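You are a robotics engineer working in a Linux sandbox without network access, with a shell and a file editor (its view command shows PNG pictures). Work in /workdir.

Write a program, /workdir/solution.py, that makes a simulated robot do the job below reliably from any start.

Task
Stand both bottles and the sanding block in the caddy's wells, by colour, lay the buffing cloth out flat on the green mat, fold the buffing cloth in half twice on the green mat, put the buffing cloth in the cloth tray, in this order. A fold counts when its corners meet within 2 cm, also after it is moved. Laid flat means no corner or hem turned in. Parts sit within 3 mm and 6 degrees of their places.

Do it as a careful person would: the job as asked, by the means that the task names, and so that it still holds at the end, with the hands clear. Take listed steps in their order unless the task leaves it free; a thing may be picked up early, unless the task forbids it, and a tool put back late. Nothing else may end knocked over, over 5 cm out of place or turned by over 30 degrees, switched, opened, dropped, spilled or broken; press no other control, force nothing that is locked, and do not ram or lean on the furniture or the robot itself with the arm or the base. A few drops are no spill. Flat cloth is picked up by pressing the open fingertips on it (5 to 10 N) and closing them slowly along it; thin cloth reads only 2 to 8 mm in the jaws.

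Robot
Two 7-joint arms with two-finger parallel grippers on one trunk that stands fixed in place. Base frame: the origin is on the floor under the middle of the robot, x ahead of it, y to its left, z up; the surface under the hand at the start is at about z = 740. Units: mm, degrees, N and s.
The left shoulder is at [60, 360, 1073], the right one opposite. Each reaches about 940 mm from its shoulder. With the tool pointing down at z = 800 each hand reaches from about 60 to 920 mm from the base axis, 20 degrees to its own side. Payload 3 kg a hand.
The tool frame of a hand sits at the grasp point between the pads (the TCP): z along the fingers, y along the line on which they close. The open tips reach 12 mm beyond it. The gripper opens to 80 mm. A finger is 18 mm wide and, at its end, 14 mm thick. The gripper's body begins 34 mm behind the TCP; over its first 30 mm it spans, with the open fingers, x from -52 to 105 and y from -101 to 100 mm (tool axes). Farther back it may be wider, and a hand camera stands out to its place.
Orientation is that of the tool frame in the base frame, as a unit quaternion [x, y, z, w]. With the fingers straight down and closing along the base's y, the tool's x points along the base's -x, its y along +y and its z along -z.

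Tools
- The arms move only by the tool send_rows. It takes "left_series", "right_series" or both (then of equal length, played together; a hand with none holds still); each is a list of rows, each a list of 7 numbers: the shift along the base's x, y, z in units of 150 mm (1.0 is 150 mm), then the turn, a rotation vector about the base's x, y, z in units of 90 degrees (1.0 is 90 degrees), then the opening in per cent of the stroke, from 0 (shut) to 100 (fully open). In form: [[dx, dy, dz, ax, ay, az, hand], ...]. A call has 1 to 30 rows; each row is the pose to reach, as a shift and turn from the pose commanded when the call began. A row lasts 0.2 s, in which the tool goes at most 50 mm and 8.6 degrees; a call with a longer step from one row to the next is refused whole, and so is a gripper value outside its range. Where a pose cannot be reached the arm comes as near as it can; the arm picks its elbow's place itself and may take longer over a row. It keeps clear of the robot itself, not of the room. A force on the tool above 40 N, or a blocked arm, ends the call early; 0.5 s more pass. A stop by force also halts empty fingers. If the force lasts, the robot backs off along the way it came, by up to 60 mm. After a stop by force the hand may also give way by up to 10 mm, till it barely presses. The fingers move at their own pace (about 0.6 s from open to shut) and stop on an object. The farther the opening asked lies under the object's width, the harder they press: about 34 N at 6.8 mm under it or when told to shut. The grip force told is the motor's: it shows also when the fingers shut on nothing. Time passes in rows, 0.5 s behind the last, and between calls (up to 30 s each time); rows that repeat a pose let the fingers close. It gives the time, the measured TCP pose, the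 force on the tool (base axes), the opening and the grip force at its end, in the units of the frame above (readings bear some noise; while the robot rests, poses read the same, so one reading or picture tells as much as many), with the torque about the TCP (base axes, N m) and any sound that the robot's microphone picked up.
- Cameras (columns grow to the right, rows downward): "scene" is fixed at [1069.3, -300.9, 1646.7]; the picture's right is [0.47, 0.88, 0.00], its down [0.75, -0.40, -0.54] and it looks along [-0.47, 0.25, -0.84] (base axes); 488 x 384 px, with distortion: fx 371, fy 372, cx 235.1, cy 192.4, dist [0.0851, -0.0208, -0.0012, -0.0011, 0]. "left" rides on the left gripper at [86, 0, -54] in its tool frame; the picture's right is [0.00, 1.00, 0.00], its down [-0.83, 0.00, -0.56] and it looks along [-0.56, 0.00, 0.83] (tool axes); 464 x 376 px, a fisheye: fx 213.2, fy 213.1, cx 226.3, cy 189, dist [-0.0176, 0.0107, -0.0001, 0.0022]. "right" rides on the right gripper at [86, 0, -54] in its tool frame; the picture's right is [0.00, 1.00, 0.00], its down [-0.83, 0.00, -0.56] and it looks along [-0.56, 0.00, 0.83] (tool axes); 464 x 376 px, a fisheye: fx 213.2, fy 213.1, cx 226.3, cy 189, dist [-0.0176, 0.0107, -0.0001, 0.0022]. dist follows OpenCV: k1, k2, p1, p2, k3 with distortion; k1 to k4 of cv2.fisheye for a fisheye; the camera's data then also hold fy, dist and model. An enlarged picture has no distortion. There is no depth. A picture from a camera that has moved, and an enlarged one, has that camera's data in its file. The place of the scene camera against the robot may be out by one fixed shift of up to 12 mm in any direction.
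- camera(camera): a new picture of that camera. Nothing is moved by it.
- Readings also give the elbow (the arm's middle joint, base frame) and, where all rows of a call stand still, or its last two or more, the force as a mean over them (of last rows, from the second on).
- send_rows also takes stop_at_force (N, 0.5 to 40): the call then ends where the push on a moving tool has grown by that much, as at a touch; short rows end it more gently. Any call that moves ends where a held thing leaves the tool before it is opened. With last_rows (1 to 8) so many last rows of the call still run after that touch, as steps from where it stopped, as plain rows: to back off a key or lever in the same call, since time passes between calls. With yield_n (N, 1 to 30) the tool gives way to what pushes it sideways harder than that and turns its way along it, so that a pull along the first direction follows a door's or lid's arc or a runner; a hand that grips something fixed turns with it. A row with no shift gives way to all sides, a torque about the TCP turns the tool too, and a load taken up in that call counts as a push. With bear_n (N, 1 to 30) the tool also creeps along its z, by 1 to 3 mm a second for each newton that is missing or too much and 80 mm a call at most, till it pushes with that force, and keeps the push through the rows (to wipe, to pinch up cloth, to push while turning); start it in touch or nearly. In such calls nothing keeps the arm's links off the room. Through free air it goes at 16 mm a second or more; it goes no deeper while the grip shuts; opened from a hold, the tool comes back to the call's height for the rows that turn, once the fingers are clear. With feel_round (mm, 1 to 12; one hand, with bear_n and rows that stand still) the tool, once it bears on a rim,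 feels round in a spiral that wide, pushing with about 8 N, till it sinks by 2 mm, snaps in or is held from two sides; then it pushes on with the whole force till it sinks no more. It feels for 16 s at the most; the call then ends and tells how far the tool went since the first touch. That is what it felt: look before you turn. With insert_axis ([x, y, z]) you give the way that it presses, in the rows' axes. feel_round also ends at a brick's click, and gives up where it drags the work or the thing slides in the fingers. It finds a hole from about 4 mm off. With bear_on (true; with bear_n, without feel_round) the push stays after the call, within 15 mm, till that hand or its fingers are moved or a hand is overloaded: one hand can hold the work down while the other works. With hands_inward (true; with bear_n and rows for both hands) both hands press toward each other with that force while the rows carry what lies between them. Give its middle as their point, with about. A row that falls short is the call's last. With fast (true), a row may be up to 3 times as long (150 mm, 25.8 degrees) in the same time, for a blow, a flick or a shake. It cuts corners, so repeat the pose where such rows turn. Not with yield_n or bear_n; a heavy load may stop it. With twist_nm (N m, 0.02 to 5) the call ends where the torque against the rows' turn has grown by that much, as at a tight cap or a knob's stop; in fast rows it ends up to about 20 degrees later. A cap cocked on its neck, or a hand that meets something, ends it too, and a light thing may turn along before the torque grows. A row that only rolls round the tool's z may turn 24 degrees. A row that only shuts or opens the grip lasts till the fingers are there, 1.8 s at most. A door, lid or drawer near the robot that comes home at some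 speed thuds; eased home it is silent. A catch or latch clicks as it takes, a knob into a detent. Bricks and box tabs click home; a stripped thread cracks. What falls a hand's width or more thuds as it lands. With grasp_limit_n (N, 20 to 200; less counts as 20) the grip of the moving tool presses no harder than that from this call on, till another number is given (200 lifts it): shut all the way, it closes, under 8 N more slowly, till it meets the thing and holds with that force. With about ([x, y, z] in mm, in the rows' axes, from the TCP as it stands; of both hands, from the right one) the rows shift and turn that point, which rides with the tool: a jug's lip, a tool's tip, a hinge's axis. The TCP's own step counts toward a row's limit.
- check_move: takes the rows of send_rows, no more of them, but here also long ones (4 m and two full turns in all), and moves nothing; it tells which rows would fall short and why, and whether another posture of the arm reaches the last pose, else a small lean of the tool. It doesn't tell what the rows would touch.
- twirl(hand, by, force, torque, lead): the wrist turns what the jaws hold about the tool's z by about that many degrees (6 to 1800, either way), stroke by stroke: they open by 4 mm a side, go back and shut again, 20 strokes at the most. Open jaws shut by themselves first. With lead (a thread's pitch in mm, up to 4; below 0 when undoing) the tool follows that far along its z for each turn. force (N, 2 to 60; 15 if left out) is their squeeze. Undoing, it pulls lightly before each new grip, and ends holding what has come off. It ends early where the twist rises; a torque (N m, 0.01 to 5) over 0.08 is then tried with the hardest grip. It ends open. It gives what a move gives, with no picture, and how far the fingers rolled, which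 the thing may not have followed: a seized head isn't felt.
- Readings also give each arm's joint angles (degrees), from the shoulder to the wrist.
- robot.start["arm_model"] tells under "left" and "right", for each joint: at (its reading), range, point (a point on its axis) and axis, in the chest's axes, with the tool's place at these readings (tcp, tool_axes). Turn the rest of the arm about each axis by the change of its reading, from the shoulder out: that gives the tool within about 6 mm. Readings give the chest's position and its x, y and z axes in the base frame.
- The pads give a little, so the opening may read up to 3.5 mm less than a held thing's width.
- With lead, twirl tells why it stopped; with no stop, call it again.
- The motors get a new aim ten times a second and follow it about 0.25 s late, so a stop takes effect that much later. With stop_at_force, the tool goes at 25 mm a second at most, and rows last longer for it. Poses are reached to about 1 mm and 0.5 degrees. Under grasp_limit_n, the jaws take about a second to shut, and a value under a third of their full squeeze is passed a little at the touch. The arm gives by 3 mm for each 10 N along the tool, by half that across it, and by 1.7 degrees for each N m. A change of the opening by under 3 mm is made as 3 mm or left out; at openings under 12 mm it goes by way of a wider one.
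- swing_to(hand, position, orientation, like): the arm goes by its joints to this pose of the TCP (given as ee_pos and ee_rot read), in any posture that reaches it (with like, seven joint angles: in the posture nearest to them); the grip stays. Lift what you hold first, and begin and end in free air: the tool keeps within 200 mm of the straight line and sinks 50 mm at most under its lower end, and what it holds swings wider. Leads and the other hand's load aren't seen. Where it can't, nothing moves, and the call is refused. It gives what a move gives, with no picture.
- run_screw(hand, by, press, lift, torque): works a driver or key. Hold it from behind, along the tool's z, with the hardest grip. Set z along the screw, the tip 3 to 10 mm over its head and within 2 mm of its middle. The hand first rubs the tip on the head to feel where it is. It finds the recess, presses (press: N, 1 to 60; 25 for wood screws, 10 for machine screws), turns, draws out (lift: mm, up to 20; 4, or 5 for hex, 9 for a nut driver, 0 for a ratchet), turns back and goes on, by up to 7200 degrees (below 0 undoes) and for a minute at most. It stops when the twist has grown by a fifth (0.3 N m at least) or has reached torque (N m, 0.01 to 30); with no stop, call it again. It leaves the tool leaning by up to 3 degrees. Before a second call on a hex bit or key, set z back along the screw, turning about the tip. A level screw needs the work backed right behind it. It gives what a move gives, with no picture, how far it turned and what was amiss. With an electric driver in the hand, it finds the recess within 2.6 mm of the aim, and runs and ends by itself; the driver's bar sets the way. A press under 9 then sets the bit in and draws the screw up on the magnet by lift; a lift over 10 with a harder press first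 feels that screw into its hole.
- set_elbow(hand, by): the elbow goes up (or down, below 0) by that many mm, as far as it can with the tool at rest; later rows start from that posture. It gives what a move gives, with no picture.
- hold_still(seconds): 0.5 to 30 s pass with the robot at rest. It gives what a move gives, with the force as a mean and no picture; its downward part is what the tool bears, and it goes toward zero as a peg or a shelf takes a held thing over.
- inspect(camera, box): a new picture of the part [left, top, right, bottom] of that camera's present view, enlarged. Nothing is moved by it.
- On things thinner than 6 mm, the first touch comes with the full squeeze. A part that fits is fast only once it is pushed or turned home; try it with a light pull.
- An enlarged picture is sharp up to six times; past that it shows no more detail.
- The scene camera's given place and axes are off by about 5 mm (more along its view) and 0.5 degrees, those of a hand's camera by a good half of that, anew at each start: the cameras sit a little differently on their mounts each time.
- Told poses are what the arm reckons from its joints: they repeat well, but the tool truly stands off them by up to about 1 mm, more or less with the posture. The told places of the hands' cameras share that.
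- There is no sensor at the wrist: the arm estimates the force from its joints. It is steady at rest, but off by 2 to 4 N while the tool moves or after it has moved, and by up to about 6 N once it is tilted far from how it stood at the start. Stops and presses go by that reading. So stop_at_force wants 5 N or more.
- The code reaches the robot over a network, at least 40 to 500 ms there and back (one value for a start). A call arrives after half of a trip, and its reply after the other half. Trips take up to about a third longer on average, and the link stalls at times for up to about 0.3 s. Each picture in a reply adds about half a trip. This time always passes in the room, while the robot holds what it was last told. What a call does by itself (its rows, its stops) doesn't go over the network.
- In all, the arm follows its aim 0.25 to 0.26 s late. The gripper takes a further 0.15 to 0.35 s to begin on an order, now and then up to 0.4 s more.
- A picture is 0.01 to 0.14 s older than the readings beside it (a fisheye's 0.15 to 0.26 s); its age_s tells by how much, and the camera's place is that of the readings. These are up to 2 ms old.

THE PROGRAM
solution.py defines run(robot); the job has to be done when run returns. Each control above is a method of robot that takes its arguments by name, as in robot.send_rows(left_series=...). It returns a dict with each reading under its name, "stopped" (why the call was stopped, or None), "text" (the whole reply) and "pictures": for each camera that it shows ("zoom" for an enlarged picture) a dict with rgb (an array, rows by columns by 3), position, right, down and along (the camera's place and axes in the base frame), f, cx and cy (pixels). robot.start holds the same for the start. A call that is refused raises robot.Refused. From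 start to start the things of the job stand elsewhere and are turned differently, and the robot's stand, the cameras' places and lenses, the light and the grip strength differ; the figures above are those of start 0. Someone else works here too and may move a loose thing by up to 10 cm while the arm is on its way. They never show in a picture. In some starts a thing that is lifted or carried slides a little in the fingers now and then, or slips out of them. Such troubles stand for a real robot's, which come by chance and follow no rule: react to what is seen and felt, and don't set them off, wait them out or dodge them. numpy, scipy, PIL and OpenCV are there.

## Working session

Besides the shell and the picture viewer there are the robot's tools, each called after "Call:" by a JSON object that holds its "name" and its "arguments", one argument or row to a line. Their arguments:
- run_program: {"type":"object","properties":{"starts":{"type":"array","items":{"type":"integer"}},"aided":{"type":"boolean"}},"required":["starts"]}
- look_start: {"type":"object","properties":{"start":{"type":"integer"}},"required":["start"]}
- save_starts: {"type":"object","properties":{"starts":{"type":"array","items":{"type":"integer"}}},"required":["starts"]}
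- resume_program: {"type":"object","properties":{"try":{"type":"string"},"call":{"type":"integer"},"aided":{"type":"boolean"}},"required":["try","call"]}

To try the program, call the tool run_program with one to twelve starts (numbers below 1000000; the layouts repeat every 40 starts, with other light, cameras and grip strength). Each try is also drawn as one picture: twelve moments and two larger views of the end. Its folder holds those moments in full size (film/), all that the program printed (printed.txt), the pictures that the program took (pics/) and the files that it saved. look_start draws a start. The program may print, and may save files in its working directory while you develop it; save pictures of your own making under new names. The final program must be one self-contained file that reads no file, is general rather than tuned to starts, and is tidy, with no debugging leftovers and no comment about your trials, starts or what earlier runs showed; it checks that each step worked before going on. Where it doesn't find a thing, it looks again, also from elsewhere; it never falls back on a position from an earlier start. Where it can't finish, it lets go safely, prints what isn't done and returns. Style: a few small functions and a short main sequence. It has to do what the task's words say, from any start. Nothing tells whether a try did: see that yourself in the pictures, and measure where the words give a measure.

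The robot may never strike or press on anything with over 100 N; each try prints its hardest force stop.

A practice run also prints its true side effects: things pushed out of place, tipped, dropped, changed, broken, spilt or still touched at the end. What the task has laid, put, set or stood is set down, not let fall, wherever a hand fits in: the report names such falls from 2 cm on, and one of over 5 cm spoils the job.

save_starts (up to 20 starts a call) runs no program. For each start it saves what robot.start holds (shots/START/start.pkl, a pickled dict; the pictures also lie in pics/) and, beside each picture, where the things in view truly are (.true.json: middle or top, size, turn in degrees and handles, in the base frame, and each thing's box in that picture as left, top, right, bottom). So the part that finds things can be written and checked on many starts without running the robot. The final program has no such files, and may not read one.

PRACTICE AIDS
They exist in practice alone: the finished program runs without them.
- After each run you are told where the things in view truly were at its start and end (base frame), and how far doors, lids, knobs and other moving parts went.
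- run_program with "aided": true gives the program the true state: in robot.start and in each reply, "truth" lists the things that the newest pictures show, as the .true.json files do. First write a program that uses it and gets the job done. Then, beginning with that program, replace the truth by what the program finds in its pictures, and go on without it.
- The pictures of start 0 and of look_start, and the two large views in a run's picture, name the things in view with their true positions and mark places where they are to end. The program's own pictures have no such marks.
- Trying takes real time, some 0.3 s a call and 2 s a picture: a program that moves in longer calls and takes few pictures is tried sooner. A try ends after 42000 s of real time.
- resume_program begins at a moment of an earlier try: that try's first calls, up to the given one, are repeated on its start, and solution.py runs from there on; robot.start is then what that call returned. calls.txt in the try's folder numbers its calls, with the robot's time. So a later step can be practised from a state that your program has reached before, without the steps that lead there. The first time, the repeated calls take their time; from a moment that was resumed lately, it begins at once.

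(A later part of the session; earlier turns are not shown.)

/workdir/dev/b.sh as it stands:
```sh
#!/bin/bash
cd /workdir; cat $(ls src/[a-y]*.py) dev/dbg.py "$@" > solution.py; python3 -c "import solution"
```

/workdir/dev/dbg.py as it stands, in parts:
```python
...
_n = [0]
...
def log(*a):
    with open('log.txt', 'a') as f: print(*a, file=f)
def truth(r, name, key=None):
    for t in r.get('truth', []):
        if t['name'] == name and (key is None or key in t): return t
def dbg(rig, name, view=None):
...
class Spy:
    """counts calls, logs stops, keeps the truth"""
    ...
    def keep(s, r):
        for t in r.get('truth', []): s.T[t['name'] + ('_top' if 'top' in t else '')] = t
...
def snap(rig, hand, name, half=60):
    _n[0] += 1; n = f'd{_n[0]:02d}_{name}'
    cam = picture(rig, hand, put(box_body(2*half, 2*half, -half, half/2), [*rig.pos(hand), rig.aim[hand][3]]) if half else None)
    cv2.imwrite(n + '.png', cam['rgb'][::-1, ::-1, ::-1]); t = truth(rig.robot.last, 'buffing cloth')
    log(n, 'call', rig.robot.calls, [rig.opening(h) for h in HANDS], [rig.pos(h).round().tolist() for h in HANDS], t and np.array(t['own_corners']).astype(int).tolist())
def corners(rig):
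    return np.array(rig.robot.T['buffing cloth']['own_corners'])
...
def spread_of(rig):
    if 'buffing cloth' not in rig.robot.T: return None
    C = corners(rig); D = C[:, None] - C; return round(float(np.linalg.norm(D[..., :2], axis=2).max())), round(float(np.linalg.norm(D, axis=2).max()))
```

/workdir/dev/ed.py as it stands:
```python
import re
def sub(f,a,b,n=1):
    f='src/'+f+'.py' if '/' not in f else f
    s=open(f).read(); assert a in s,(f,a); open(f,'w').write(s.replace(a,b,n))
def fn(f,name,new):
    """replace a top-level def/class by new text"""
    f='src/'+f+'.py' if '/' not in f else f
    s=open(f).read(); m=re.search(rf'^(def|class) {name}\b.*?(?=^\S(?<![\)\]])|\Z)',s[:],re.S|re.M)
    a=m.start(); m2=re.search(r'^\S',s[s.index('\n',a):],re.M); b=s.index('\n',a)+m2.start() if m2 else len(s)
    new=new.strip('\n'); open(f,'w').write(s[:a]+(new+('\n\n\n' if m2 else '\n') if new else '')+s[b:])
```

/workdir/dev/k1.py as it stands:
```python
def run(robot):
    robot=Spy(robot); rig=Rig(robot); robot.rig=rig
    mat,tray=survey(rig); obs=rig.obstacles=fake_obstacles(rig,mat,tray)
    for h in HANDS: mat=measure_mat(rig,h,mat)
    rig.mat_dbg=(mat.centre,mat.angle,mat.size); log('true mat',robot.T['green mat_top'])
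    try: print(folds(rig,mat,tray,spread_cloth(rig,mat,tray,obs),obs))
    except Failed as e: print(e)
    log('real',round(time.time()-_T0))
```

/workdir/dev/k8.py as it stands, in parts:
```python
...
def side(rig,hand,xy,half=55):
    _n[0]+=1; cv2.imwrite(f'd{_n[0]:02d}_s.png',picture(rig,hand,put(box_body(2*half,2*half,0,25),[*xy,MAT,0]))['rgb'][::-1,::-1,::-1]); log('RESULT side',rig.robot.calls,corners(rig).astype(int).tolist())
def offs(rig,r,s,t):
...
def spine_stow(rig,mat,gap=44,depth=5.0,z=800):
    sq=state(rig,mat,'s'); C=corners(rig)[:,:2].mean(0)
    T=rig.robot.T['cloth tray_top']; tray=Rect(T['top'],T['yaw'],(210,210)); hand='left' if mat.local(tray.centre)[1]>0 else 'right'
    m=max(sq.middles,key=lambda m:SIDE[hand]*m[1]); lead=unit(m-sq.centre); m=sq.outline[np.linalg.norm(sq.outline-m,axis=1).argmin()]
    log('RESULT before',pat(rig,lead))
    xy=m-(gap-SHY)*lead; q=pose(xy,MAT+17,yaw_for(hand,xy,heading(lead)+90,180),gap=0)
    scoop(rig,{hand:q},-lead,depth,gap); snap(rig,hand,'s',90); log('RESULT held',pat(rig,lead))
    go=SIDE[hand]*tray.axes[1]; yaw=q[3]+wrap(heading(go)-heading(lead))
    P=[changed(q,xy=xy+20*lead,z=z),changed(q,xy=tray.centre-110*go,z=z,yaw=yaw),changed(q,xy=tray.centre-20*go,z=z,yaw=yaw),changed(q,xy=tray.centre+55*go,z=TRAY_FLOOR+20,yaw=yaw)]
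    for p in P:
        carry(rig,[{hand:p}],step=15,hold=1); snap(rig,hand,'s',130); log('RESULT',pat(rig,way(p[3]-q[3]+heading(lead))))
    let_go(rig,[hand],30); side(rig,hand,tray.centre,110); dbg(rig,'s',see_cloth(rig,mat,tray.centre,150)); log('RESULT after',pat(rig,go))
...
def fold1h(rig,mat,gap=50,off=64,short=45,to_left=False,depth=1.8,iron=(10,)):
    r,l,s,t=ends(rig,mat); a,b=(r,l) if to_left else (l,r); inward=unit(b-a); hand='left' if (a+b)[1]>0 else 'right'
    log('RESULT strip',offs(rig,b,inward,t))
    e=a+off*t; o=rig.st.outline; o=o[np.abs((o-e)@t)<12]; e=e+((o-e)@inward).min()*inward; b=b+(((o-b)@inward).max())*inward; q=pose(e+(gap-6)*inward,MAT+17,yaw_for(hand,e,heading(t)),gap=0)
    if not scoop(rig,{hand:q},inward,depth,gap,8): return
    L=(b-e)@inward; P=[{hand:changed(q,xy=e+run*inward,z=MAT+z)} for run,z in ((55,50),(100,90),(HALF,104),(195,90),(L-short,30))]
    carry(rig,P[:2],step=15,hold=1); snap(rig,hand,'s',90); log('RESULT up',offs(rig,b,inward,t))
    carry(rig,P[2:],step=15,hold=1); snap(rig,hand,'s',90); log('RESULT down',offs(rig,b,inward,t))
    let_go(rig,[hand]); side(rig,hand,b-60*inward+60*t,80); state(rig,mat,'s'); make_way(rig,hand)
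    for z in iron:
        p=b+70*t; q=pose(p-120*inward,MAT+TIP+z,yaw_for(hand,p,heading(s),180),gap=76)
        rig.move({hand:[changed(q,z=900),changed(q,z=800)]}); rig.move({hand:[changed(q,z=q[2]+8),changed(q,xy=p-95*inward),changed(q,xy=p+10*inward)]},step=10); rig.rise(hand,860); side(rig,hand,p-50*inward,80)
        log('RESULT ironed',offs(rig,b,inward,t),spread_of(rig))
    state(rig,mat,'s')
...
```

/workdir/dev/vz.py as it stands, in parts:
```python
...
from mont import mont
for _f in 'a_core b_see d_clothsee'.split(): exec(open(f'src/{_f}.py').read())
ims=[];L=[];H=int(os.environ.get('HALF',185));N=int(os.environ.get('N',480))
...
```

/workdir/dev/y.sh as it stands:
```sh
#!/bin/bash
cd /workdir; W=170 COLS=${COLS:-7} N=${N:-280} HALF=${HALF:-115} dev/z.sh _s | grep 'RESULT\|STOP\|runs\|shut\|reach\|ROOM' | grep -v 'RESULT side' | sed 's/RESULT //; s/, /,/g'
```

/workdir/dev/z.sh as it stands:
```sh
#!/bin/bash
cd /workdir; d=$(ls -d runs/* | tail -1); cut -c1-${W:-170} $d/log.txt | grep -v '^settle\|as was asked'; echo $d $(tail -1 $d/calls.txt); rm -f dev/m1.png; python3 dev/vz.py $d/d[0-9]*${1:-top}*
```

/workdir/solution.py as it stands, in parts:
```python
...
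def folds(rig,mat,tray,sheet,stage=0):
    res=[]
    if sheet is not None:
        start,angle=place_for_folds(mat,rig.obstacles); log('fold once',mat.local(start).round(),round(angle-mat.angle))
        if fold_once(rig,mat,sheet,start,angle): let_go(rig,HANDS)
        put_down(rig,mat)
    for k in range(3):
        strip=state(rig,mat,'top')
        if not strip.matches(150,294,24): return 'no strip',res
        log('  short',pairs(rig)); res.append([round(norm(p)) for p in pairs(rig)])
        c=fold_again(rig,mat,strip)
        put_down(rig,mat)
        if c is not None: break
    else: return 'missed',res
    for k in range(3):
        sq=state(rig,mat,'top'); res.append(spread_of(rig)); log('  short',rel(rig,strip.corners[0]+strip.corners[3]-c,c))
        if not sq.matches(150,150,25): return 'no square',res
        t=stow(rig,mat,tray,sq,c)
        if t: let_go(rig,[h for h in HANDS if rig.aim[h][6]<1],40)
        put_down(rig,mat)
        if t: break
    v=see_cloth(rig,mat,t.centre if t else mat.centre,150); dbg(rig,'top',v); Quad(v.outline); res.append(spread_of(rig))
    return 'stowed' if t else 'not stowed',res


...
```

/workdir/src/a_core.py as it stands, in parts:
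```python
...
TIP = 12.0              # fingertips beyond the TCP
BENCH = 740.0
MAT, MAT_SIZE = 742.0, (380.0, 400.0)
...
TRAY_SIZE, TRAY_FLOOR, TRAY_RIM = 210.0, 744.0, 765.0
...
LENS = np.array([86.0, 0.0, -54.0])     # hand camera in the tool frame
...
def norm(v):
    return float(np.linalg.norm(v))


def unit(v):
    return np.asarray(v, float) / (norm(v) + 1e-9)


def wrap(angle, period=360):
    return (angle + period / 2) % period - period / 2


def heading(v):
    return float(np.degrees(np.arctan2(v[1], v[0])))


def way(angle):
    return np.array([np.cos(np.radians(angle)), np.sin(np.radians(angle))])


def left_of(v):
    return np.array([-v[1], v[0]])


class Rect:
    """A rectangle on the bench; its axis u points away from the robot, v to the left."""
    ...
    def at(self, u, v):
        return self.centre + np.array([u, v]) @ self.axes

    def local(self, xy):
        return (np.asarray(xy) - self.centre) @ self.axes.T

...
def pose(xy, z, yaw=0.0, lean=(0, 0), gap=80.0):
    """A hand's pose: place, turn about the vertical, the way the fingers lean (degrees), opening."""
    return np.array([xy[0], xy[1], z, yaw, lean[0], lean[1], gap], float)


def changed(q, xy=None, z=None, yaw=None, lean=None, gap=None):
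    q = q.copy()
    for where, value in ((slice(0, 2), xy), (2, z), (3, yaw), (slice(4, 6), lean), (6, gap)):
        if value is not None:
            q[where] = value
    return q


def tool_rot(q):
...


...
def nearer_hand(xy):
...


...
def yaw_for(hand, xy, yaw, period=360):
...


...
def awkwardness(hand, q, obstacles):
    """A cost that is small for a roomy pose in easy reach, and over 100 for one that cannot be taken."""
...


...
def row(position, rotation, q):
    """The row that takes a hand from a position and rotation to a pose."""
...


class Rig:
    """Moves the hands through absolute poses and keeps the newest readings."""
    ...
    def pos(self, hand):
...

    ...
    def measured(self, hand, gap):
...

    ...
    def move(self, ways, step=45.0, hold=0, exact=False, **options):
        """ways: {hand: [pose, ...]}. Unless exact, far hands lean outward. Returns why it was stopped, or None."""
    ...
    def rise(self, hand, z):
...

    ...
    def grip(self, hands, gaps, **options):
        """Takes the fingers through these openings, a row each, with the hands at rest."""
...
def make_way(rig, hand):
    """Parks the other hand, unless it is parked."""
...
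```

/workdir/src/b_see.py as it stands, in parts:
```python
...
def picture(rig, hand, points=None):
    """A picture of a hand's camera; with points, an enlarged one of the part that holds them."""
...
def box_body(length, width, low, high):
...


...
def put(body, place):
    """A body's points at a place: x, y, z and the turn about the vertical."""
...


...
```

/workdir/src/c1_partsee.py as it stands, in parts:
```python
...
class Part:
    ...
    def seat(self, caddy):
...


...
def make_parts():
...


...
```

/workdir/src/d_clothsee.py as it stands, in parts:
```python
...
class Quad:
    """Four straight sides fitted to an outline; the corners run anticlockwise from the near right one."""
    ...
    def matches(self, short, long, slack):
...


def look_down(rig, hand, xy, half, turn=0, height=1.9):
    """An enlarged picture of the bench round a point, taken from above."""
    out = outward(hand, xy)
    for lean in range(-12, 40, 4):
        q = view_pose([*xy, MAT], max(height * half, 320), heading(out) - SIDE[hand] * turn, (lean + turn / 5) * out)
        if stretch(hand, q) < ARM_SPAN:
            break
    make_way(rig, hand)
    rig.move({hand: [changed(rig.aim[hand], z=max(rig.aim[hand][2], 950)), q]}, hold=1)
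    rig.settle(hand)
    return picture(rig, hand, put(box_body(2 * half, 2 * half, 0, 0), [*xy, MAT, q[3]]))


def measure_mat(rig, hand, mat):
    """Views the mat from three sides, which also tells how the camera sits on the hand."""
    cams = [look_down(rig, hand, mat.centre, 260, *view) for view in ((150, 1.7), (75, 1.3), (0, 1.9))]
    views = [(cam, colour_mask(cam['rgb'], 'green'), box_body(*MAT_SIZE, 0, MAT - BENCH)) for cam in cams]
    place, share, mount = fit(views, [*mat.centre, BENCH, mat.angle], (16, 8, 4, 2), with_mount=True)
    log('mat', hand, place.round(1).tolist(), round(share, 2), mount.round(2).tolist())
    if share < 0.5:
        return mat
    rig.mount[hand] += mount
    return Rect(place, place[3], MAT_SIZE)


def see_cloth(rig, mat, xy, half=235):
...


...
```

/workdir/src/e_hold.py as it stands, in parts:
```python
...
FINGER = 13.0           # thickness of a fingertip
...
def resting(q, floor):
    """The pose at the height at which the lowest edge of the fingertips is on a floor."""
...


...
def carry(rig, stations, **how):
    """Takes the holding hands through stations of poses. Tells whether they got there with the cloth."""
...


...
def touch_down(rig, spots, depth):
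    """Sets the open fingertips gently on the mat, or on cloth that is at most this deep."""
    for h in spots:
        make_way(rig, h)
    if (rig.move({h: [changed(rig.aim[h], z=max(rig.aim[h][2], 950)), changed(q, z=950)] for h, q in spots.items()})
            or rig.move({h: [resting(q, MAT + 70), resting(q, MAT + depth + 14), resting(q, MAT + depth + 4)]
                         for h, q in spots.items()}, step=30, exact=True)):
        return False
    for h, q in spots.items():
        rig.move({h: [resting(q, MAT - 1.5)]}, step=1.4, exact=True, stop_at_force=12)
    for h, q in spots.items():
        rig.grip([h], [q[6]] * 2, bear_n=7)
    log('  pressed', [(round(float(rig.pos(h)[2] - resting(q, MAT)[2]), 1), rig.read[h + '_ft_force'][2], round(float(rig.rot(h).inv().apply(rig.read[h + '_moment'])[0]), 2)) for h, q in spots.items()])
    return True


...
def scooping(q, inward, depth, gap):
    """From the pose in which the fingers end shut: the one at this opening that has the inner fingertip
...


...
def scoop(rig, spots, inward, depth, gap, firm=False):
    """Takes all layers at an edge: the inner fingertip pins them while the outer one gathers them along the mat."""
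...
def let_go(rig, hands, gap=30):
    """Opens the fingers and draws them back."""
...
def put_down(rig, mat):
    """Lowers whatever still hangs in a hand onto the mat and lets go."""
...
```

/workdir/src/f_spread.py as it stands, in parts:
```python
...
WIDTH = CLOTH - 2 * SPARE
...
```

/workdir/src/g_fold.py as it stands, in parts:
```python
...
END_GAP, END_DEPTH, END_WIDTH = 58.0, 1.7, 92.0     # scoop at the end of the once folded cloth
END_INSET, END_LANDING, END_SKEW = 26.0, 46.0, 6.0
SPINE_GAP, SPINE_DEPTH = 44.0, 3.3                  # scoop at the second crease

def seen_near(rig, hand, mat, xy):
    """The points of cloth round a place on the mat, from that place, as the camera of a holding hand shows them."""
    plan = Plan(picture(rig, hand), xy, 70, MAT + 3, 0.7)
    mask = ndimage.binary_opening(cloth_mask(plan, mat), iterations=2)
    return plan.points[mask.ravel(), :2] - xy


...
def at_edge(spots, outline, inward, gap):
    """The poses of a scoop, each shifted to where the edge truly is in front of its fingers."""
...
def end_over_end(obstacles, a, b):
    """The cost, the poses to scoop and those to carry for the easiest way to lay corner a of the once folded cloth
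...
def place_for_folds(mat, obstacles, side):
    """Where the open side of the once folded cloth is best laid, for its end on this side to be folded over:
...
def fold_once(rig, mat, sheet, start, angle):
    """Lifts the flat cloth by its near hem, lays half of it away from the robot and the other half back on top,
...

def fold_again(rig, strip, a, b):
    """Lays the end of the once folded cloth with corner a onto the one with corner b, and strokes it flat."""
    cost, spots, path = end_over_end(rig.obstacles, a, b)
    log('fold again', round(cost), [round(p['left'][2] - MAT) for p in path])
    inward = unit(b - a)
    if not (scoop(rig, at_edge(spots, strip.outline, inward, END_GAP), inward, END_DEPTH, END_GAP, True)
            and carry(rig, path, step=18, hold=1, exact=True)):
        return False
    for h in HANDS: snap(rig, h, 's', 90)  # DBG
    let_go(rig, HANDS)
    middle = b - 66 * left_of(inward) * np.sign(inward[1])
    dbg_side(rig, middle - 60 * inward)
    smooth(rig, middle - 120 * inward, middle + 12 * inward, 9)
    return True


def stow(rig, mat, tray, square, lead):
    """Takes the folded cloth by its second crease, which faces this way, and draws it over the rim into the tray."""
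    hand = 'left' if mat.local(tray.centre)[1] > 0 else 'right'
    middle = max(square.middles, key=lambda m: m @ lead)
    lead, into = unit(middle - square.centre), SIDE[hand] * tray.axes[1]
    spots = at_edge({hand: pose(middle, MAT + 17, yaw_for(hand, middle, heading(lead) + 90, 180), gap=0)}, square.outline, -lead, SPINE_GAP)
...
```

```bash
cd /workdir; python3 - <<'E'
import sys; sys.path.insert(0,'dev')
from ed import *
fn('b_see','view_pose','''
def view_pose(target, distance, yaw, lean=(0, 0), slant=18):
    """A pose from which the hand's camera sees the target at this slant against the fingers."""
    q = pose((0, 0), 0, yaw, lean)
    sight = np.array([-np.sin(np.radians(slant)), 0, np.cos(np.radians(slant))])
    q[:3] = np.asarray(target) - tool_rot(q).apply(LENS + distance * sight)
    return q
''')
sub('d_clothsee','def measure_mat(','''def look_at_corner(rig, corner, inward):
    """An enlarged picture of a corner of the folded cloth, taken at a slant between the fingers, which shows its layers."""
    hand, xy = nearer_hand(corner), corner + 30 * inward
    q = view_pose([*xy, MAT], 320, yaw_for(hand, xy, heading(inward)), slant=50)
    make_way(rig, hand)
    rig.move({hand: [changed(rig.aim[hand], z=max(rig.aim[hand][2], 930)), changed(q, z=930), q]}, hold=1)
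    return picture(rig, hand, put(box_body(120, 120, 0, 20), [*xy, MAT, heading(inward) + 45]))


def measure_mat(''')
E
cat > dev/q.py <<'E'

def begin(robot,m=None):
    robot=Spy(robot); rig=Rig(robot); robot.rig=rig
    t=truth(robot.start,'green mat'); mat=Rect(t['top'],wrap(t['yaw'],90),MAT_SIZE); rig.mat_dbg=(mat.centre,mat.angle,mat.size)
    t=truth(robot.start,'cloth tray','top'); rig.tray=Rect(t['top'],t['yaw'],(210,210)); robot.keep(robot.start); rig.obstacles=fake_obstacles(rig,mat,rig.tray)
    return rig,mat
def fake_obstacles(rig,mat,tray):
    T=rig.robot.T; parts=make_parts(); sd=-np.sign(mat.local(tray.centre)[1]); caddy=np.array([*mat.at(-70*sd,270*sd),BENCH,mat.angle+90+90*sd])
    P=[put(p.shape.skin,p.seat(caddy)) for p in parts]+[put(p.shape.skin,[*T[p.name]['centre'][:2],BENCH,T[p.name]['yaw']]) for p in parts if p.name in T]
    P.append([[*tray.at(*p),TRAY_RIM] for t in np.linspace(-105,105,15) for e in (-105,105) for p in ((t,e),(e,t))])
    return np.vstack(P)
def state(rig,mat,name,xy=None,half=200):
    v=see_cloth(rig,mat,mat.at(-50,0) if xy is None else xy,half); dbg(rig,name,v); return Quad(v.outline)
def dbg_side(rig,xy,half=90):
    hand=nearer_hand(xy); _n[0]+=1; cv2.imwrite(f'd{_n[0]:02d}_s.png',picture(rig,hand,put(box_body(2*half,2*half,0,25),[*xy,MAT,0]))['rgb'][::-1,::-1,::-1])
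def dbg_corner(rig,name,quad,c):
    i=np.linalg.norm(quad.corners-c,axis=1).argmin(); c=quad.corners[i]; inward=unit(unit(quad.corners[i-1]-c)+unit(quad.corners[(i+1)%4]-c))
    cam=look_at_corner(rig,c,inward); _n[0]+=1
    pickle.dump(dict(cam=cam,c=c,inward=inward,C=corners(rig),quad=quad.corners,outline=quad.outline,order=rig.order,mat=rig.mat_dbg),open(f'c{_n[0]:02d}_{name}.pkl','wb'))
    cv2.imwrite(f'd{_n[0]:02d}_s.png',cam['rgb'][::-1,::-1,::-1])
def stack(rig,e,o):
    C=corners(rig)[rig.order]; return ' '.join(f'{(c-C[0])[:2]@e:.0f},{(c-C[0])[:2]@o:.0f},{c[2]-C[0][2]:.0f}' for c in C[1:])+f' => {spread_of(rig)}'
def folds(rig,mat,tray,sheet,top=None):
    side=np.sign(mat.local(tray.centre)[1])
    if sheet is not None:
        start,angle=place_for_folds(mat,rig.obstacles,side); log('fold once',mat.local(start).round(),round(angle-mat.angle),'call',rig.robot.calls)
        ok=fold_once(rig,mat,sheet,start,angle); top=np.argsort(corners(rig)[:,2])[2:]
        put_down(rig,mat)
        if not ok: return log('RESULT fold 1 not made')
    for k in range(2):
        strip=state(rig,mat,'s'); a,b=strip.corners[[3,0] if side>0 else [0,3]]; e=unit(b-a); o=left_of(e)*np.sign(e[1]); C=corners(rig)
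        if top is None: top=[max(p,key=lambda i:C[i,2]) for p in np.argsort(C[:,:2]@e).reshape(2,2)]
        low=[i for i in range(4) if i not in top]; f=lambda i:C[i,:2]@e
        O=rig.order=[max(low,key=f),max(top,key=f),min(top,key=f),min(low,key=f)]
        log('RESULT strip',*(f'{n} {d[:2]@e:.0f},{d[:2]@o:.0f},{d[2]:.0f}' for n,d in (('B',C[O[1]]-C[O[0]]),('A',C[O[2]]-C[O[3]]))),np.round(strip.spans),round(strip.blunt),round(strip.ragged),'call',rig.robot.calls)
        if not strip.matches(150,294,24): return
        for c in (a,b): dbg_corner(rig,'strip',strip,c)
        ok=fold_again(rig,strip,a,b); put_down(rig,mat)
        if ok: break
    else: return log('RESULT fold 2 not made')
    for k in range(2):
        sq=state(rig,mat,'s',b-70*e-70*o,140); log('RESULT square',stack(rig,e,o),np.round(sq.spans),round(sq.blunt),round(sq.ragged),'call',rig.robot.calls)
        if not sq.matches(155,155,32): return
        dbg_corner(rig,'square',sq,b)
        ok=stow(rig,mat,tray,sq,-e); put_down(rig,mat)
        if ok: break
    else: return log('RESULT not stowed')
    sq=state(rig,mat,'s',tray.centre,140); e,o=-side*tray.axes[1],-tray.axes[0]
    log('RESULT tray  ',stack(rig,e,o),np.round(sq.spans),round(sq.blunt),round(sq.ragged),'at',(tray.local(sq.centre)*[1,side]).round(),'call',rig.robot.calls)
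    dbg_corner(rig,'tray',sq,sq.centre+75*(e+o))
E
cat > dev/k7.py <<'E'
def run(robot):
    rig,mat=begin(robot)
    folds(rig,mat,rig.tray,state(rig,mat,'top',mat.centre))
E
dev/b.sh dev/q.py dev/k7.py
```

```text
(no output)
```

Call:
{"name": "resume_program", "arguments": {
  "try": "080_start0",
  "call": 70,
  "aided": true
}}

```text
start 0: the program ran to its end; ended at 346 s after 84 calls; force stops 1, the hardest at 54 N; side effects: none; picture: runs/107_start0/film.png
truly, at the start (base frame, mm): polish bottle middle [852.0, -316.0, 790.0], turned -155.0 degrees; sealant bottle middle [525.0, -319.0, 786.0], turned 58.0 degrees; sanding block middle [676.0, -437.0, 763.0], turned -91.0 degrees; buffing cloth middle [568.0, 45.0, 763.0], its own corners [[608.0, -19.0, 743.0], [663.0, 52.0, 767.0], [519.0, 28.0, 743.0], [504.0, -41.0, 753.0]], 22% lying open; green mat top [609.0, -15.0, 742.0], turned 90.0 degrees; cloth tray top [691.0, 353.0, 744.0], turned 73.0 degrees; polishing caddy middle [680.0, -285.0, 754.0], turned -180.0 degrees; red plug middle [583.0, -530.0, 746.0], turned 90.0 degrees; right lamp cluster middle [485.0, -601.0, 804.0], turned 90.0 degrees; red plug middle [583.0, -580.0, 746.0], turned 90.0 degrees; red test lead middle [702.0, -555.0, 742.0]; cloth tray middle [691.0, 353.0, 752.0], turned 73.0 degrees; blue plug middle [583.0, -630.0, 746.0], turned 90.0 degrees; blue plug middle [583.0, -680.0, 746.0], turned 90.0 degrees
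truly, at the end (base frame, mm): polish bottle middle [852.0, -316.0, 790.0], turned -155.0 degrees; sealant bottle middle [525.0, -319.0, 786.0], turned 58.0 degrees; sanding block middle [676.0, -437.0, 763.0], turned -91.0 degrees; buffing cloth middle [681.0, 341.0, 750.0], its own corners [[607.0, 339.0, 745.0], [610.0, 335.0, 746.0], [598.0, 285.0, 777.0], [589.0, 285.0, 764.0]], 29% lying open; green mat top [609.0, -15.0, 742.0], turned 90.0 degrees; cloth tray top [691.0, 353.0, 744.0], turned 73.0 degrees; cloth tray middle [691.0, 353.0, 752.0], turned 73.0 degrees; right lamp cluster middle [485.0, -601.0, 804.0], turned 90.0 degrees
```

```bash
cd /workdir; COLS=5 N=360 HALF=175 dev/y.sh; grep 'level\|depth' runs/107*/log.txt | tr -d '\n'
```

```text
  STOP call 16 stopped in row 5 (left hand): the force on the tool passed its limit at 54 N (the readings are from after the stop); the commanded pose is now the measured
  shut [2.3,2.5] call 18
strip B 7,10,2 A 8,-3,2 [152. 302.] 3 4 call 31
  shut [2.9,10.6] call 50
square -4,2,-1 43,-37,1 53,-14,-1 => (61,61) [155. 156.] 13 8 call 63
  shut [3.2] call 75
tray   -3,4,-1 51,-3,31 54,5,18 => (57,63) [150. 171.] 4 6 at [ -4. -23.] call 82
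runs/107_start0 154 346.1 s inspect
  level left 0.17  depth 1.1  level right 0.32  depth 1.2  level left -0.07  depth 1.7  level right -0.72  level right -0.42  depth 2.3  level left 0.52  level left 0.22  depth 3.0
```

View /workdir/dev/m1.png

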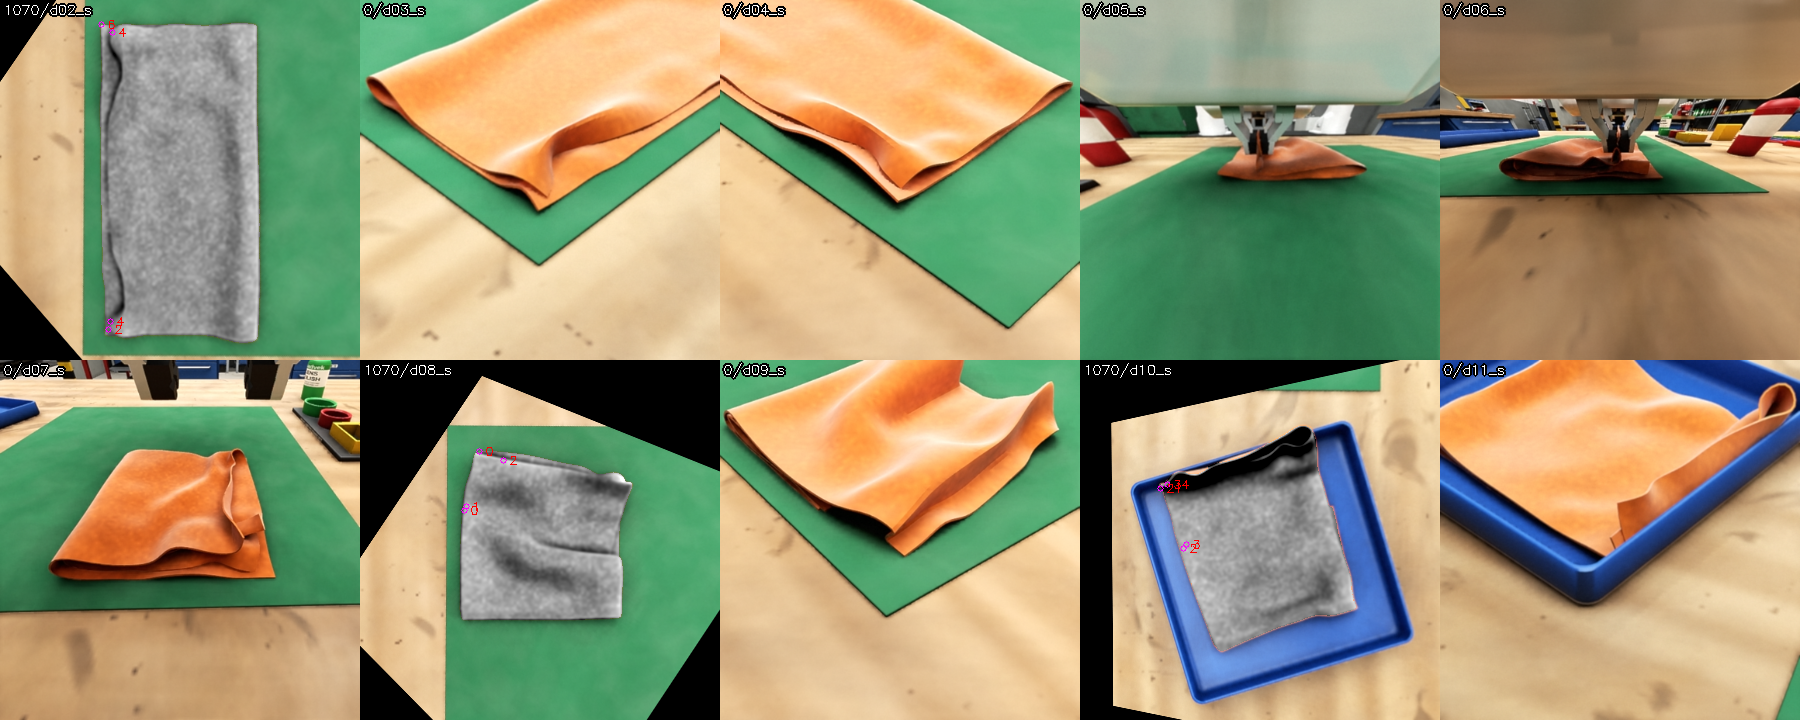

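```bash
cd /workdir; python3 - <<'E'
import sys; sys.path.insert(0,'dev')
from ed import *
fn('g_fold','smooth','''
def smooth(rig, edge, inward, depth):
    """Unrolls an edge of the folded cloth: the inner fingertip pins the layers while the outer one sweeps out over them."""
    xy = edge + SWEEP * inward
    _, hand, q = min(((awkwardness(h, scooping(p, inward, depth, SWEEP), rig.obstacles) + norm(p[4:6]) + 5 * (h != nearer_hand(xy)), h, p)
                      for h in HANDS for turn in (90, -90) for tilt in (0, 15, -15)
                      for p in [pose(xy, 0, yaw_for(h, xy, heading(inward) + turn), tilt * left_of(inward))]), key=first)
    path = [scooping(q, inward, -(FINGER + max(gap, 20)) / 25, gap) for gap in np.linspace(12, SWEEP, 10)]
    path = [resting(p, MAT) for p in path]
    if touch_down(rig, {hand: path[0]}, depth + 3):
        rig.read = rig.robot.send_rows(**{hand + '_series': [row(path[0][:3], tool_rot(path[0]), changed(a, gap=b[6]))
                                                             for a, b in zip(path, path[1:] + path[-1:])]})
        rig.aim[hand] = rig.measured(hand, SWEEP)
        snap(rig, hand, 's', 70)
    rig.rise(hand, MAT + 70)
''')
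sub('g_fold','''    smooth(rig, middle - 120 * inward, middle + 12 * inward, 9)
''','''    for inset in (END_INSET + END_WIDTH - 10, END_INSET):
        smooth(rig, b - inset * left_of(inward) * np.sign(inward[1]), -inward, SPINE_DEPTH)
''')
sub('g_fold','''            return False
    let_go(rig, HANDS)
''','''            return False
    let_go(rig, HANDS)
    for side in (1, -1):
        smooth(rig, start + side * WIDTH / 2 * way(angle), way(angle - 90), END_DEPTH)
''')
sub('g_fold','\n\n\ndef seen_near','\nSWEEP = 78.0\n\n\ndef seen_near')
sub('g_fold',"    for h in HANDS: snap(rig, h, 's', 90)  # DBG\n",'')
sub('dev/q.py',"ok=fold_once(rig,mat,sheet,start,angle); top=np.argsort(corners(rig)[:,2])[2:]","top=np.argsort(corners(rig)[:,0])[:2]; ok=fold_once(rig,mat,sheet,start,angle)")
E
dev/b.sh dev/q.py dev/k7.py
```

```text
(no output)
```

Call:
{"name": "resume_program", "arguments": {
  "try": "080_start0",
  "call": 70,
  "aided": true
}}

```text
start 0: the program ran to its end; ended at 426 s after 111 calls; force stops 1, the hardest at 57 N; side effects: none; picture: runs/108_start0/film.png
truly, at the start (base frame, mm): polish bottle middle [852.0, -316.0, 790.0], turned -155.0 degrees; sealant bottle middle [525.0, -319.0, 786.0], turned 58.0 degrees; sanding block middle [676.0, -437.0, 763.0], turned -91.0 degrees; buffing cloth middle [568.0, 45.0, 763.0], its own corners [[608.0, -19.0, 743.0], [663.0, 52.0, 767.0], [519.0, 28.0, 743.0], [504.0, -41.0, 753.0]], 22% lying open; green mat top [609.0, -15.0, 742.0], turned 90.0 degrees; cloth tray top [691.0, 353.0, 744.0], turned 73.0 degrees; polishing caddy middle [680.0, -285.0, 754.0], turned -180.0 degrees; red plug middle [583.0, -530.0, 746.0], turned 90.0 degrees; right lamp cluster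 middle [485.0, -601.0, 804.0], turned 90.0 degrees; red plug middle [583.0, -580.0, 746.0], turned 90.0 degrees; red test lead middle [702.0, -555.0, 742.0]; cloth tray middle [691.0, 353.0, 752.0], turned 73.0 degrees; blue plug middle [583.0, -630.0, 746.0], turned 90.0 degrees; blue plug middle [583.0, -680.0, 746.0], turned 90.0 degrees
truly, at the end (base frame, mm): polish bottle middle [852.0, -316.0, 790.0], turned -155.0 degrees; sealant bottle middle [525.0, -319.0, 786.0], turned 58.0 degrees; sanding block middle [676.0, -437.0, 763.0], turned -91.0 degrees; buffing cloth middle [692.0, 363.0, 751.0], its own corners [[600.0, 322.0, 745.0], [607.0, 328.0, 747.0], [639.0, 398.0, 766.0], [645.0, 402.0, 759.0]], 22% lying open; green mat top [609.0, -15.0, 742.0], turned 90.0 degrees; cloth tray top [691.0, 353.0, 744.0], turned 73.0 degrees; cloth tray middle [691.0, 353.0, 752.0], turned 73.0 degrees; right lamp cluster middle [485.0, -601.0, 804.0], turned 90.0 degrees
```

```bash
cd /workdir; COLS=6 N=300 HALF=175 dev/y.sh; grep 'level\|depth' runs/108*/log.txt | tr -d '\n'
```

```text
  STOP call 18 stopped in row 4 (right hand): the force on the tool passed its limit at 57 N (the readings are from after the stop); the commanded pose is now the measure
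  shut [2.5,2.5] call 20
strip B -4,-11,-1 A 4,-3,4 [152. 302.] 2 4 call 50
  shut [3.8,3.4] call 68
square -9,-7,2 -70,-11,21 -79,-17,7 => (81,81) [126. 156.] 5 3 call 92
  shut [11.0] call 102
tray   -8,-5,2 -84,-15,21 -90,-20,14 => (92,93) [128. 151.] 3 4 at [-1.  4.] call 109
runs/108_start0 181 426.3 s inspect
  level left 0.31  depth 1.3  level right 0.9  level right 0.26  depth 1.1  level left 0.03  depth 1.9  level right -0.32  depth 2.1  level left 0.41  depth 3.3
```

View /workdir/dev/m1.png

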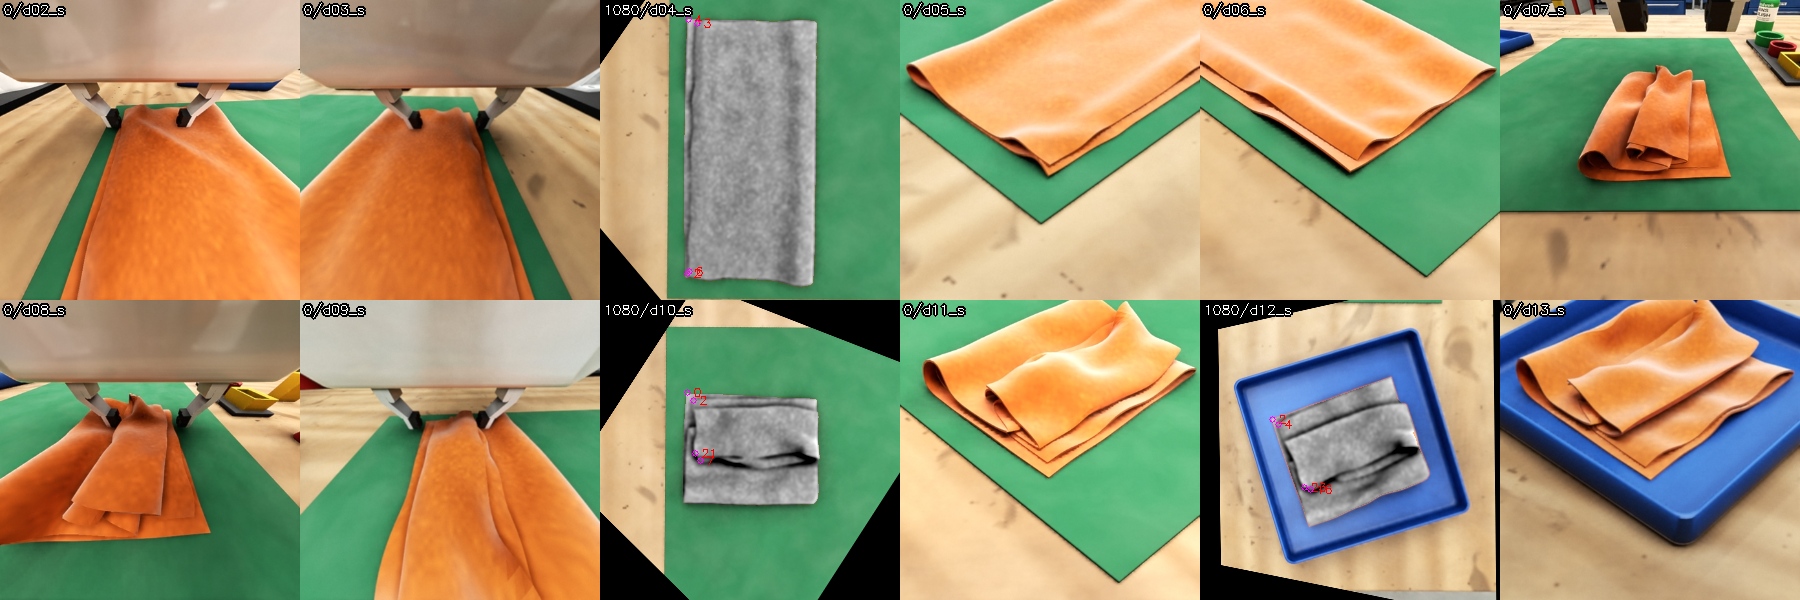

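```bash
cd /workdir; python3 - <<'E'
import sys; sys.path.insert(0,'dev')
from ed import *
fn('g_fold','fold_again','''
def fold_again(rig, strip, a, b):
    """Lays the end of the once folded cloth with corner a onto the one with corner b. The opening hands go on
    forward, so that the gripped edge does not fall back."""
    cost, spots, path = end_over_end(rig.obstacles, a, b)
    log('fold again', round(cost), [round(p['left'][2] - MAT) for p in path])
    inward = unit(b - a)
    ok = scoop(rig, at_edge(spots, strip.outline, inward, END_GAP), inward, END_DEPTH, END_GAP, True)
    for h in HANDS: snap(rig, h, 's', 50)  # DBG
    if not (ok and carry(rig, path, step=18, hold=1, exact=True)):
        return False
    for h in HANDS: snap(rig, h, 's', 60)  # DBG
    rig.grip(HANDS, [16])
    rig.move({h: [changed(q, xy=q[:2] + run * inward, z=q[2] + up, gap=gap) for run, up, gap in ((22, 0, 60), (50, 4, 60), (65, 25, 60), (65, 70, 60))]
              for h, q in path[-1].items()}, step=10)
    dbg_side(rig, b - 60 * inward - 66 * left_of(inward) * np.sign(inward[1]))
    log('RESULT released', stack(rig, inward, left_of(inward) * np.sign(inward[1])))
    for inset in (END_INSET + END_WIDTH - 10, END_INSET):
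        smooth(rig, b - inset * left_of(inward) * np.sign(inward[1]), -inward, SPINE_DEPTH)
    return True
''')
sub('dev/q.py',"        for c in (a,b): dbg_corner","        for c in (a,b) if sheet else (): dbg_corner")
E
cat > dev/k7.py <<'E'
END_GAP,END_LANDING=44,34
def run(robot):
    rig,mat=begin(robot)
    folds(rig,mat,rig.tray,None,[1,2])
E
dev/b.sh dev/q.py dev/k7.py
```

```text
(no output)
```

Call:
{"name": "resume_program", "arguments": {
  "try": "108_start0",
  "call": 120,
  "aided": true
}}

```text
start 0: the program ran to its end; ended at 411 s after 64 calls; force stops 1, the hardest at 57 N; side effects: none; picture: runs/109_start0/film.png
truly, at the start (base frame, mm): polish bottle middle [852.0, -316.0, 790.0], turned -155.0 degrees; sealant bottle middle [525.0, -319.0, 786.0], turned 58.0 degrees; sanding block middle [676.0, -437.0, 763.0], turned -91.0 degrees; buffing cloth middle [568.0, 45.0, 763.0], its own corners [[608.0, -19.0, 743.0], [663.0, 52.0, 767.0], [519.0, 28.0, 743.0], [504.0, -41.0, 753.0]], 22% lying open; green mat top [609.0, -15.0, 742.0], turned 90.0 degrees; cloth tray top [691.0, 353.0, 744.0], turned 73.0 degrees; polishing caddy middle [680.0, -285.0, 754.0], turned -180.0 degrees; red plug middle [583.0, -530.0, 746.0], turned 90.0 degrees; right lamp cluster middle [485.0, -601.0, 804.0], turned 90.0 degrees; red plug middle [583.0, -580.0, 746.0], turned 90.0 degrees; red test lead middle [702.0, -555.0, 742.0]; cloth tray middle [691.0, 353.0, 752.0], turned 73.0 degrees; blue plug middle [583.0, -630.0, 746.0], turned 90.0 degrees; blue plug middle [583.0, -680.0, 746.0], turned 90.0 degrees
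truly, at the end (base frame, mm): polish bottle middle [852.0, -316.0, 790.0], turned -155.0 degrees; sealant bottle middle [525.0, -319.0, 786.0], turned 58.0 degrees; sanding block middle [676.0, -437.0, 763.0], turned -91.0 degrees; buffing cloth middle [690.0, 346.0, 749.0], its own corners [[600.0, 290.0, 745.0], [607.0, 290.0, 747.0], [619.0, 280.0, 756.0], [621.0, 304.0, 755.0]], 26% lying open; green mat top [609.0, -15.0, 742.0], turned 90.0 degrees; cloth tray top [691.0, 353.0, 744.0], turned 73.0 degrees; cloth tray middle [691.0, 353.0, 752.0], turned 73.0 degrees; right lamp cluster middle [485.0, -601.0, 804.0], turned 90.0 degrees
```

```bash
cd /workdir; COLS=6 N=300 HALF=125 dev/y.sh; grep 'level\|depth' runs/109*/log.txt | tr -d '\n'
```

```text
strip B -4,-11,-1 A 4,-3,4 [152. 302.] 3 4 call 5
  STOP call 16 stopped in row 11 (left hand): the held thing left the tool; the commanded pose is now the measured one
  shut [1.9,2.5] call 17
released -2,-6,2 14,-17,9 -1,-14,9 => (22,24)
square -3,-5,2 10,-17,8 -7,-7,9 => (20,21) [156. 157.] 13 11 call 45
  STOP call 54 stopped in row 11 (left hand): the held thing left the tool; the commanded pose is now the measured one
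  shut [3.6] call 55
tray   -2,-7,2 4,-21,11 -20,-16,10 => (25,27) [151. 154.] 13 11 at [ 4. -9.] call 62
runs/109_start0 184 410.9 s inspect
  level left -0.16  depth 2.0  level right 0.12  depth 1.9  level left 0.36  depth 3.0
```

View /workdir/dev/m1.png

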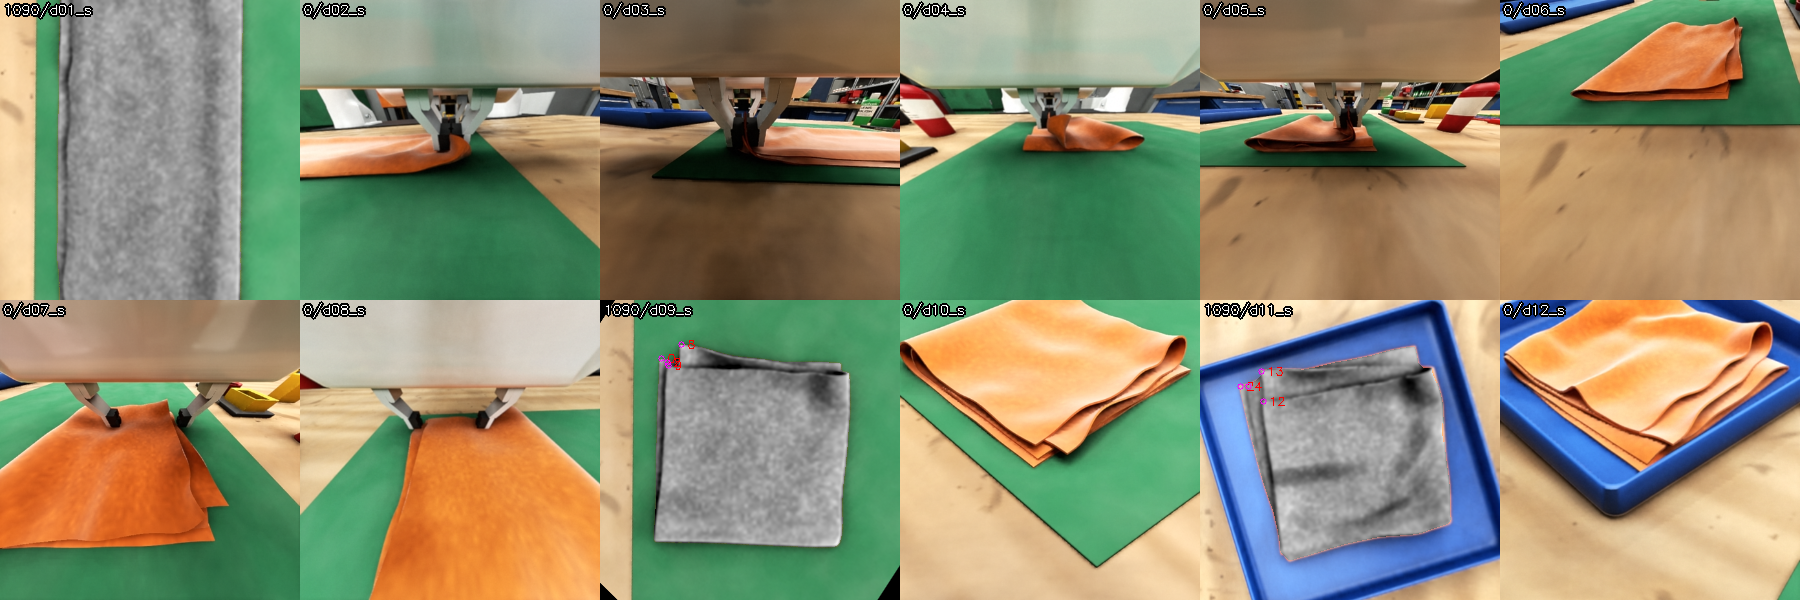

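```bash
cd /workdir; cat > dev/k7.py <<'E'
def drag(rig,hand,xy,d,floor,force,yaw):
    q=pose(xy,0,yaw_for(hand,xy,yaw,180),gap=0)
    rig.move({hand:[changed(rig.aim[hand],z=850),changed(q,z=850),resting(q,floor+14)]},exact=True)
    if force>0:
        rig.move({hand:[resting(q,floor)]},step=1.4,exact=True,stop_at_force=5); rig.grip([hand],[0]*3,bear_n=force)
    else: rig.move({hand:[resting(q,floor-force)]},step=2,exact=True,hold=1)
    z=rig.pos(hand)[2]-floor-TIP; f=rig.read[hand+'_ft_force'][2]
    rig.read=rig.robot.send_rows(**{hand+'_series':[[*(d*t/150).tolist(),0,0,0,0,0] for t in (0.2,0.4,0.6,0.8,1,1)]}); F=rig.read[hand+'_ft_force']
    rig.rise(hand,820); return round(z,1),f,F
def run(robot):
    rig,mat=begin(robot); tray=rig.tray; e,o=-tray.axes[1],-tray.axes[0]; rig.order=[0,1,2,3]; log('RESULT',stack(rig,e,o))
    for d,force in ((10*e,3),(10*o,3),(-10*e,-5),(10*e,-3.5)):
        c=corners(rig)[0,:2]; r=drag(rig,'left',corners(rig)[3,:2]-22*(e+o),d,TRAY_FLOOR,force,heading(d))
        dbg_side(rig,c,50); log('RESULT',r,stack(rig,e,o),(corners(rig)[0,:2]-c)@np.array([e,o]).T)
E
dev/b.sh dev/q.py dev/k7.py
```

```text
(no output)
```

Call:
{"name": "resume_program", "arguments": {
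  "try": "109_start0",
  "call": 184,
  "aided": true
}}

```text
start 0: the program ran to its end; ended at 451 s after 25 calls; force stops 0; side effects: none; picture: runs/110_start0/film.png
truly, at the start (base frame, mm): polish bottle middle [852.0, -316.0, 790.0], turned -155.0 degrees; sealant bottle middle [525.0, -319.0, 786.0], turned 58.0 degrees; sanding block middle [676.0, -437.0, 763.0], turned -91.0 degrees; buffing cloth middle [568.0, 45.0, 763.0], its own corners [[608.0, -19.0, 743.0], [663.0, 52.0, 767.0], [519.0, 28.0, 743.0], [504.0, -41.0, 753.0]], 22% lying open; green mat top [609.0, -15.0, 742.0], turned 90.0 degrees; cloth tray top [691.0, 353.0, 744.0], turned 73.0 degrees; polishing caddy middle [680.0, -285.0, 754.0], turned -180.0 degrees; red plug middle [583.0, -530.0, 746.0], turned 90.0 degrees; right lamp cluster middle [485.0, -601.0, 804.0], turned 90.0 degrees; red plug middle [583.0, -580.0, 746.0], turned 90.0 degrees; red test lead middle [702.0, -555.0, 742.0]; cloth tray middle [691.0, 353.0, 752.0], turned 73.0 degrees; blue plug middle [583.0, -630.0, 746.0], turned 90.0 degrees; blue plug middle [583.0, -680.0, 746.0], turned 90.0 degrees
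truly, at the end (base frame, mm): polish bottle middle [852.0, -316.0, 790.0], turned -155.0 degrees; sealant bottle middle [525.0, -319.0, 786.0], turned 58.0 degrees; sanding block middle [676.0, -437.0, 763.0], turned -91.0 degrees; buffing cloth middle [688.0, 345.0, 749.0], its own corners [[600.0, 289.0, 745.0], [605.0, 290.0, 747.0], [618.0, 278.0, 752.0], [608.0, 300.0, 755.0]], 26% lying open; green mat top [609.0, -15.0, 742.0], turned 90.0 degrees; cloth tray top [691.0, 353.0, 744.0], turned 73.0 degrees; cloth tray middle [691.0, 353.0, 752.0], turned 73.0 degrees; right lamp cluster middle [485.0, -601.0, 804.0], turned 90.0 degrees
```

```bash
cd /workdir; COLS=6 N=300 HALF=125 dev/y.sh
```

```text
-2,-7,2 4,-21,11 -20,-16,10 => (25,27)
(np.float64(4.8),3.0,[0.1,3.2,2.8]) -2,-6,2 7,-22,10 -11,-15,10 => (23,25) [0. 0.]
(np.float64(4.9),4.2,[2.7,-1.5,4.3]) -1,-5,2 6,-22,8 -12,-5,9 => (25,25) [0. 0.]
(np.float64(5.5),2.3,[0.3,-0.3,0.5]) -1,-5,2 5,-21,9 -21,-4,9 => (31,31) [0. 0.]
(np.float64(5.0),3.9,[0.5,2.5,3.5]) -2,-4,2 5,-20,7 -13,-4,10 => (24,24) [ 0.95630476 -0.2923717 ]
runs/110_start0 209 450.6 s inspect
```

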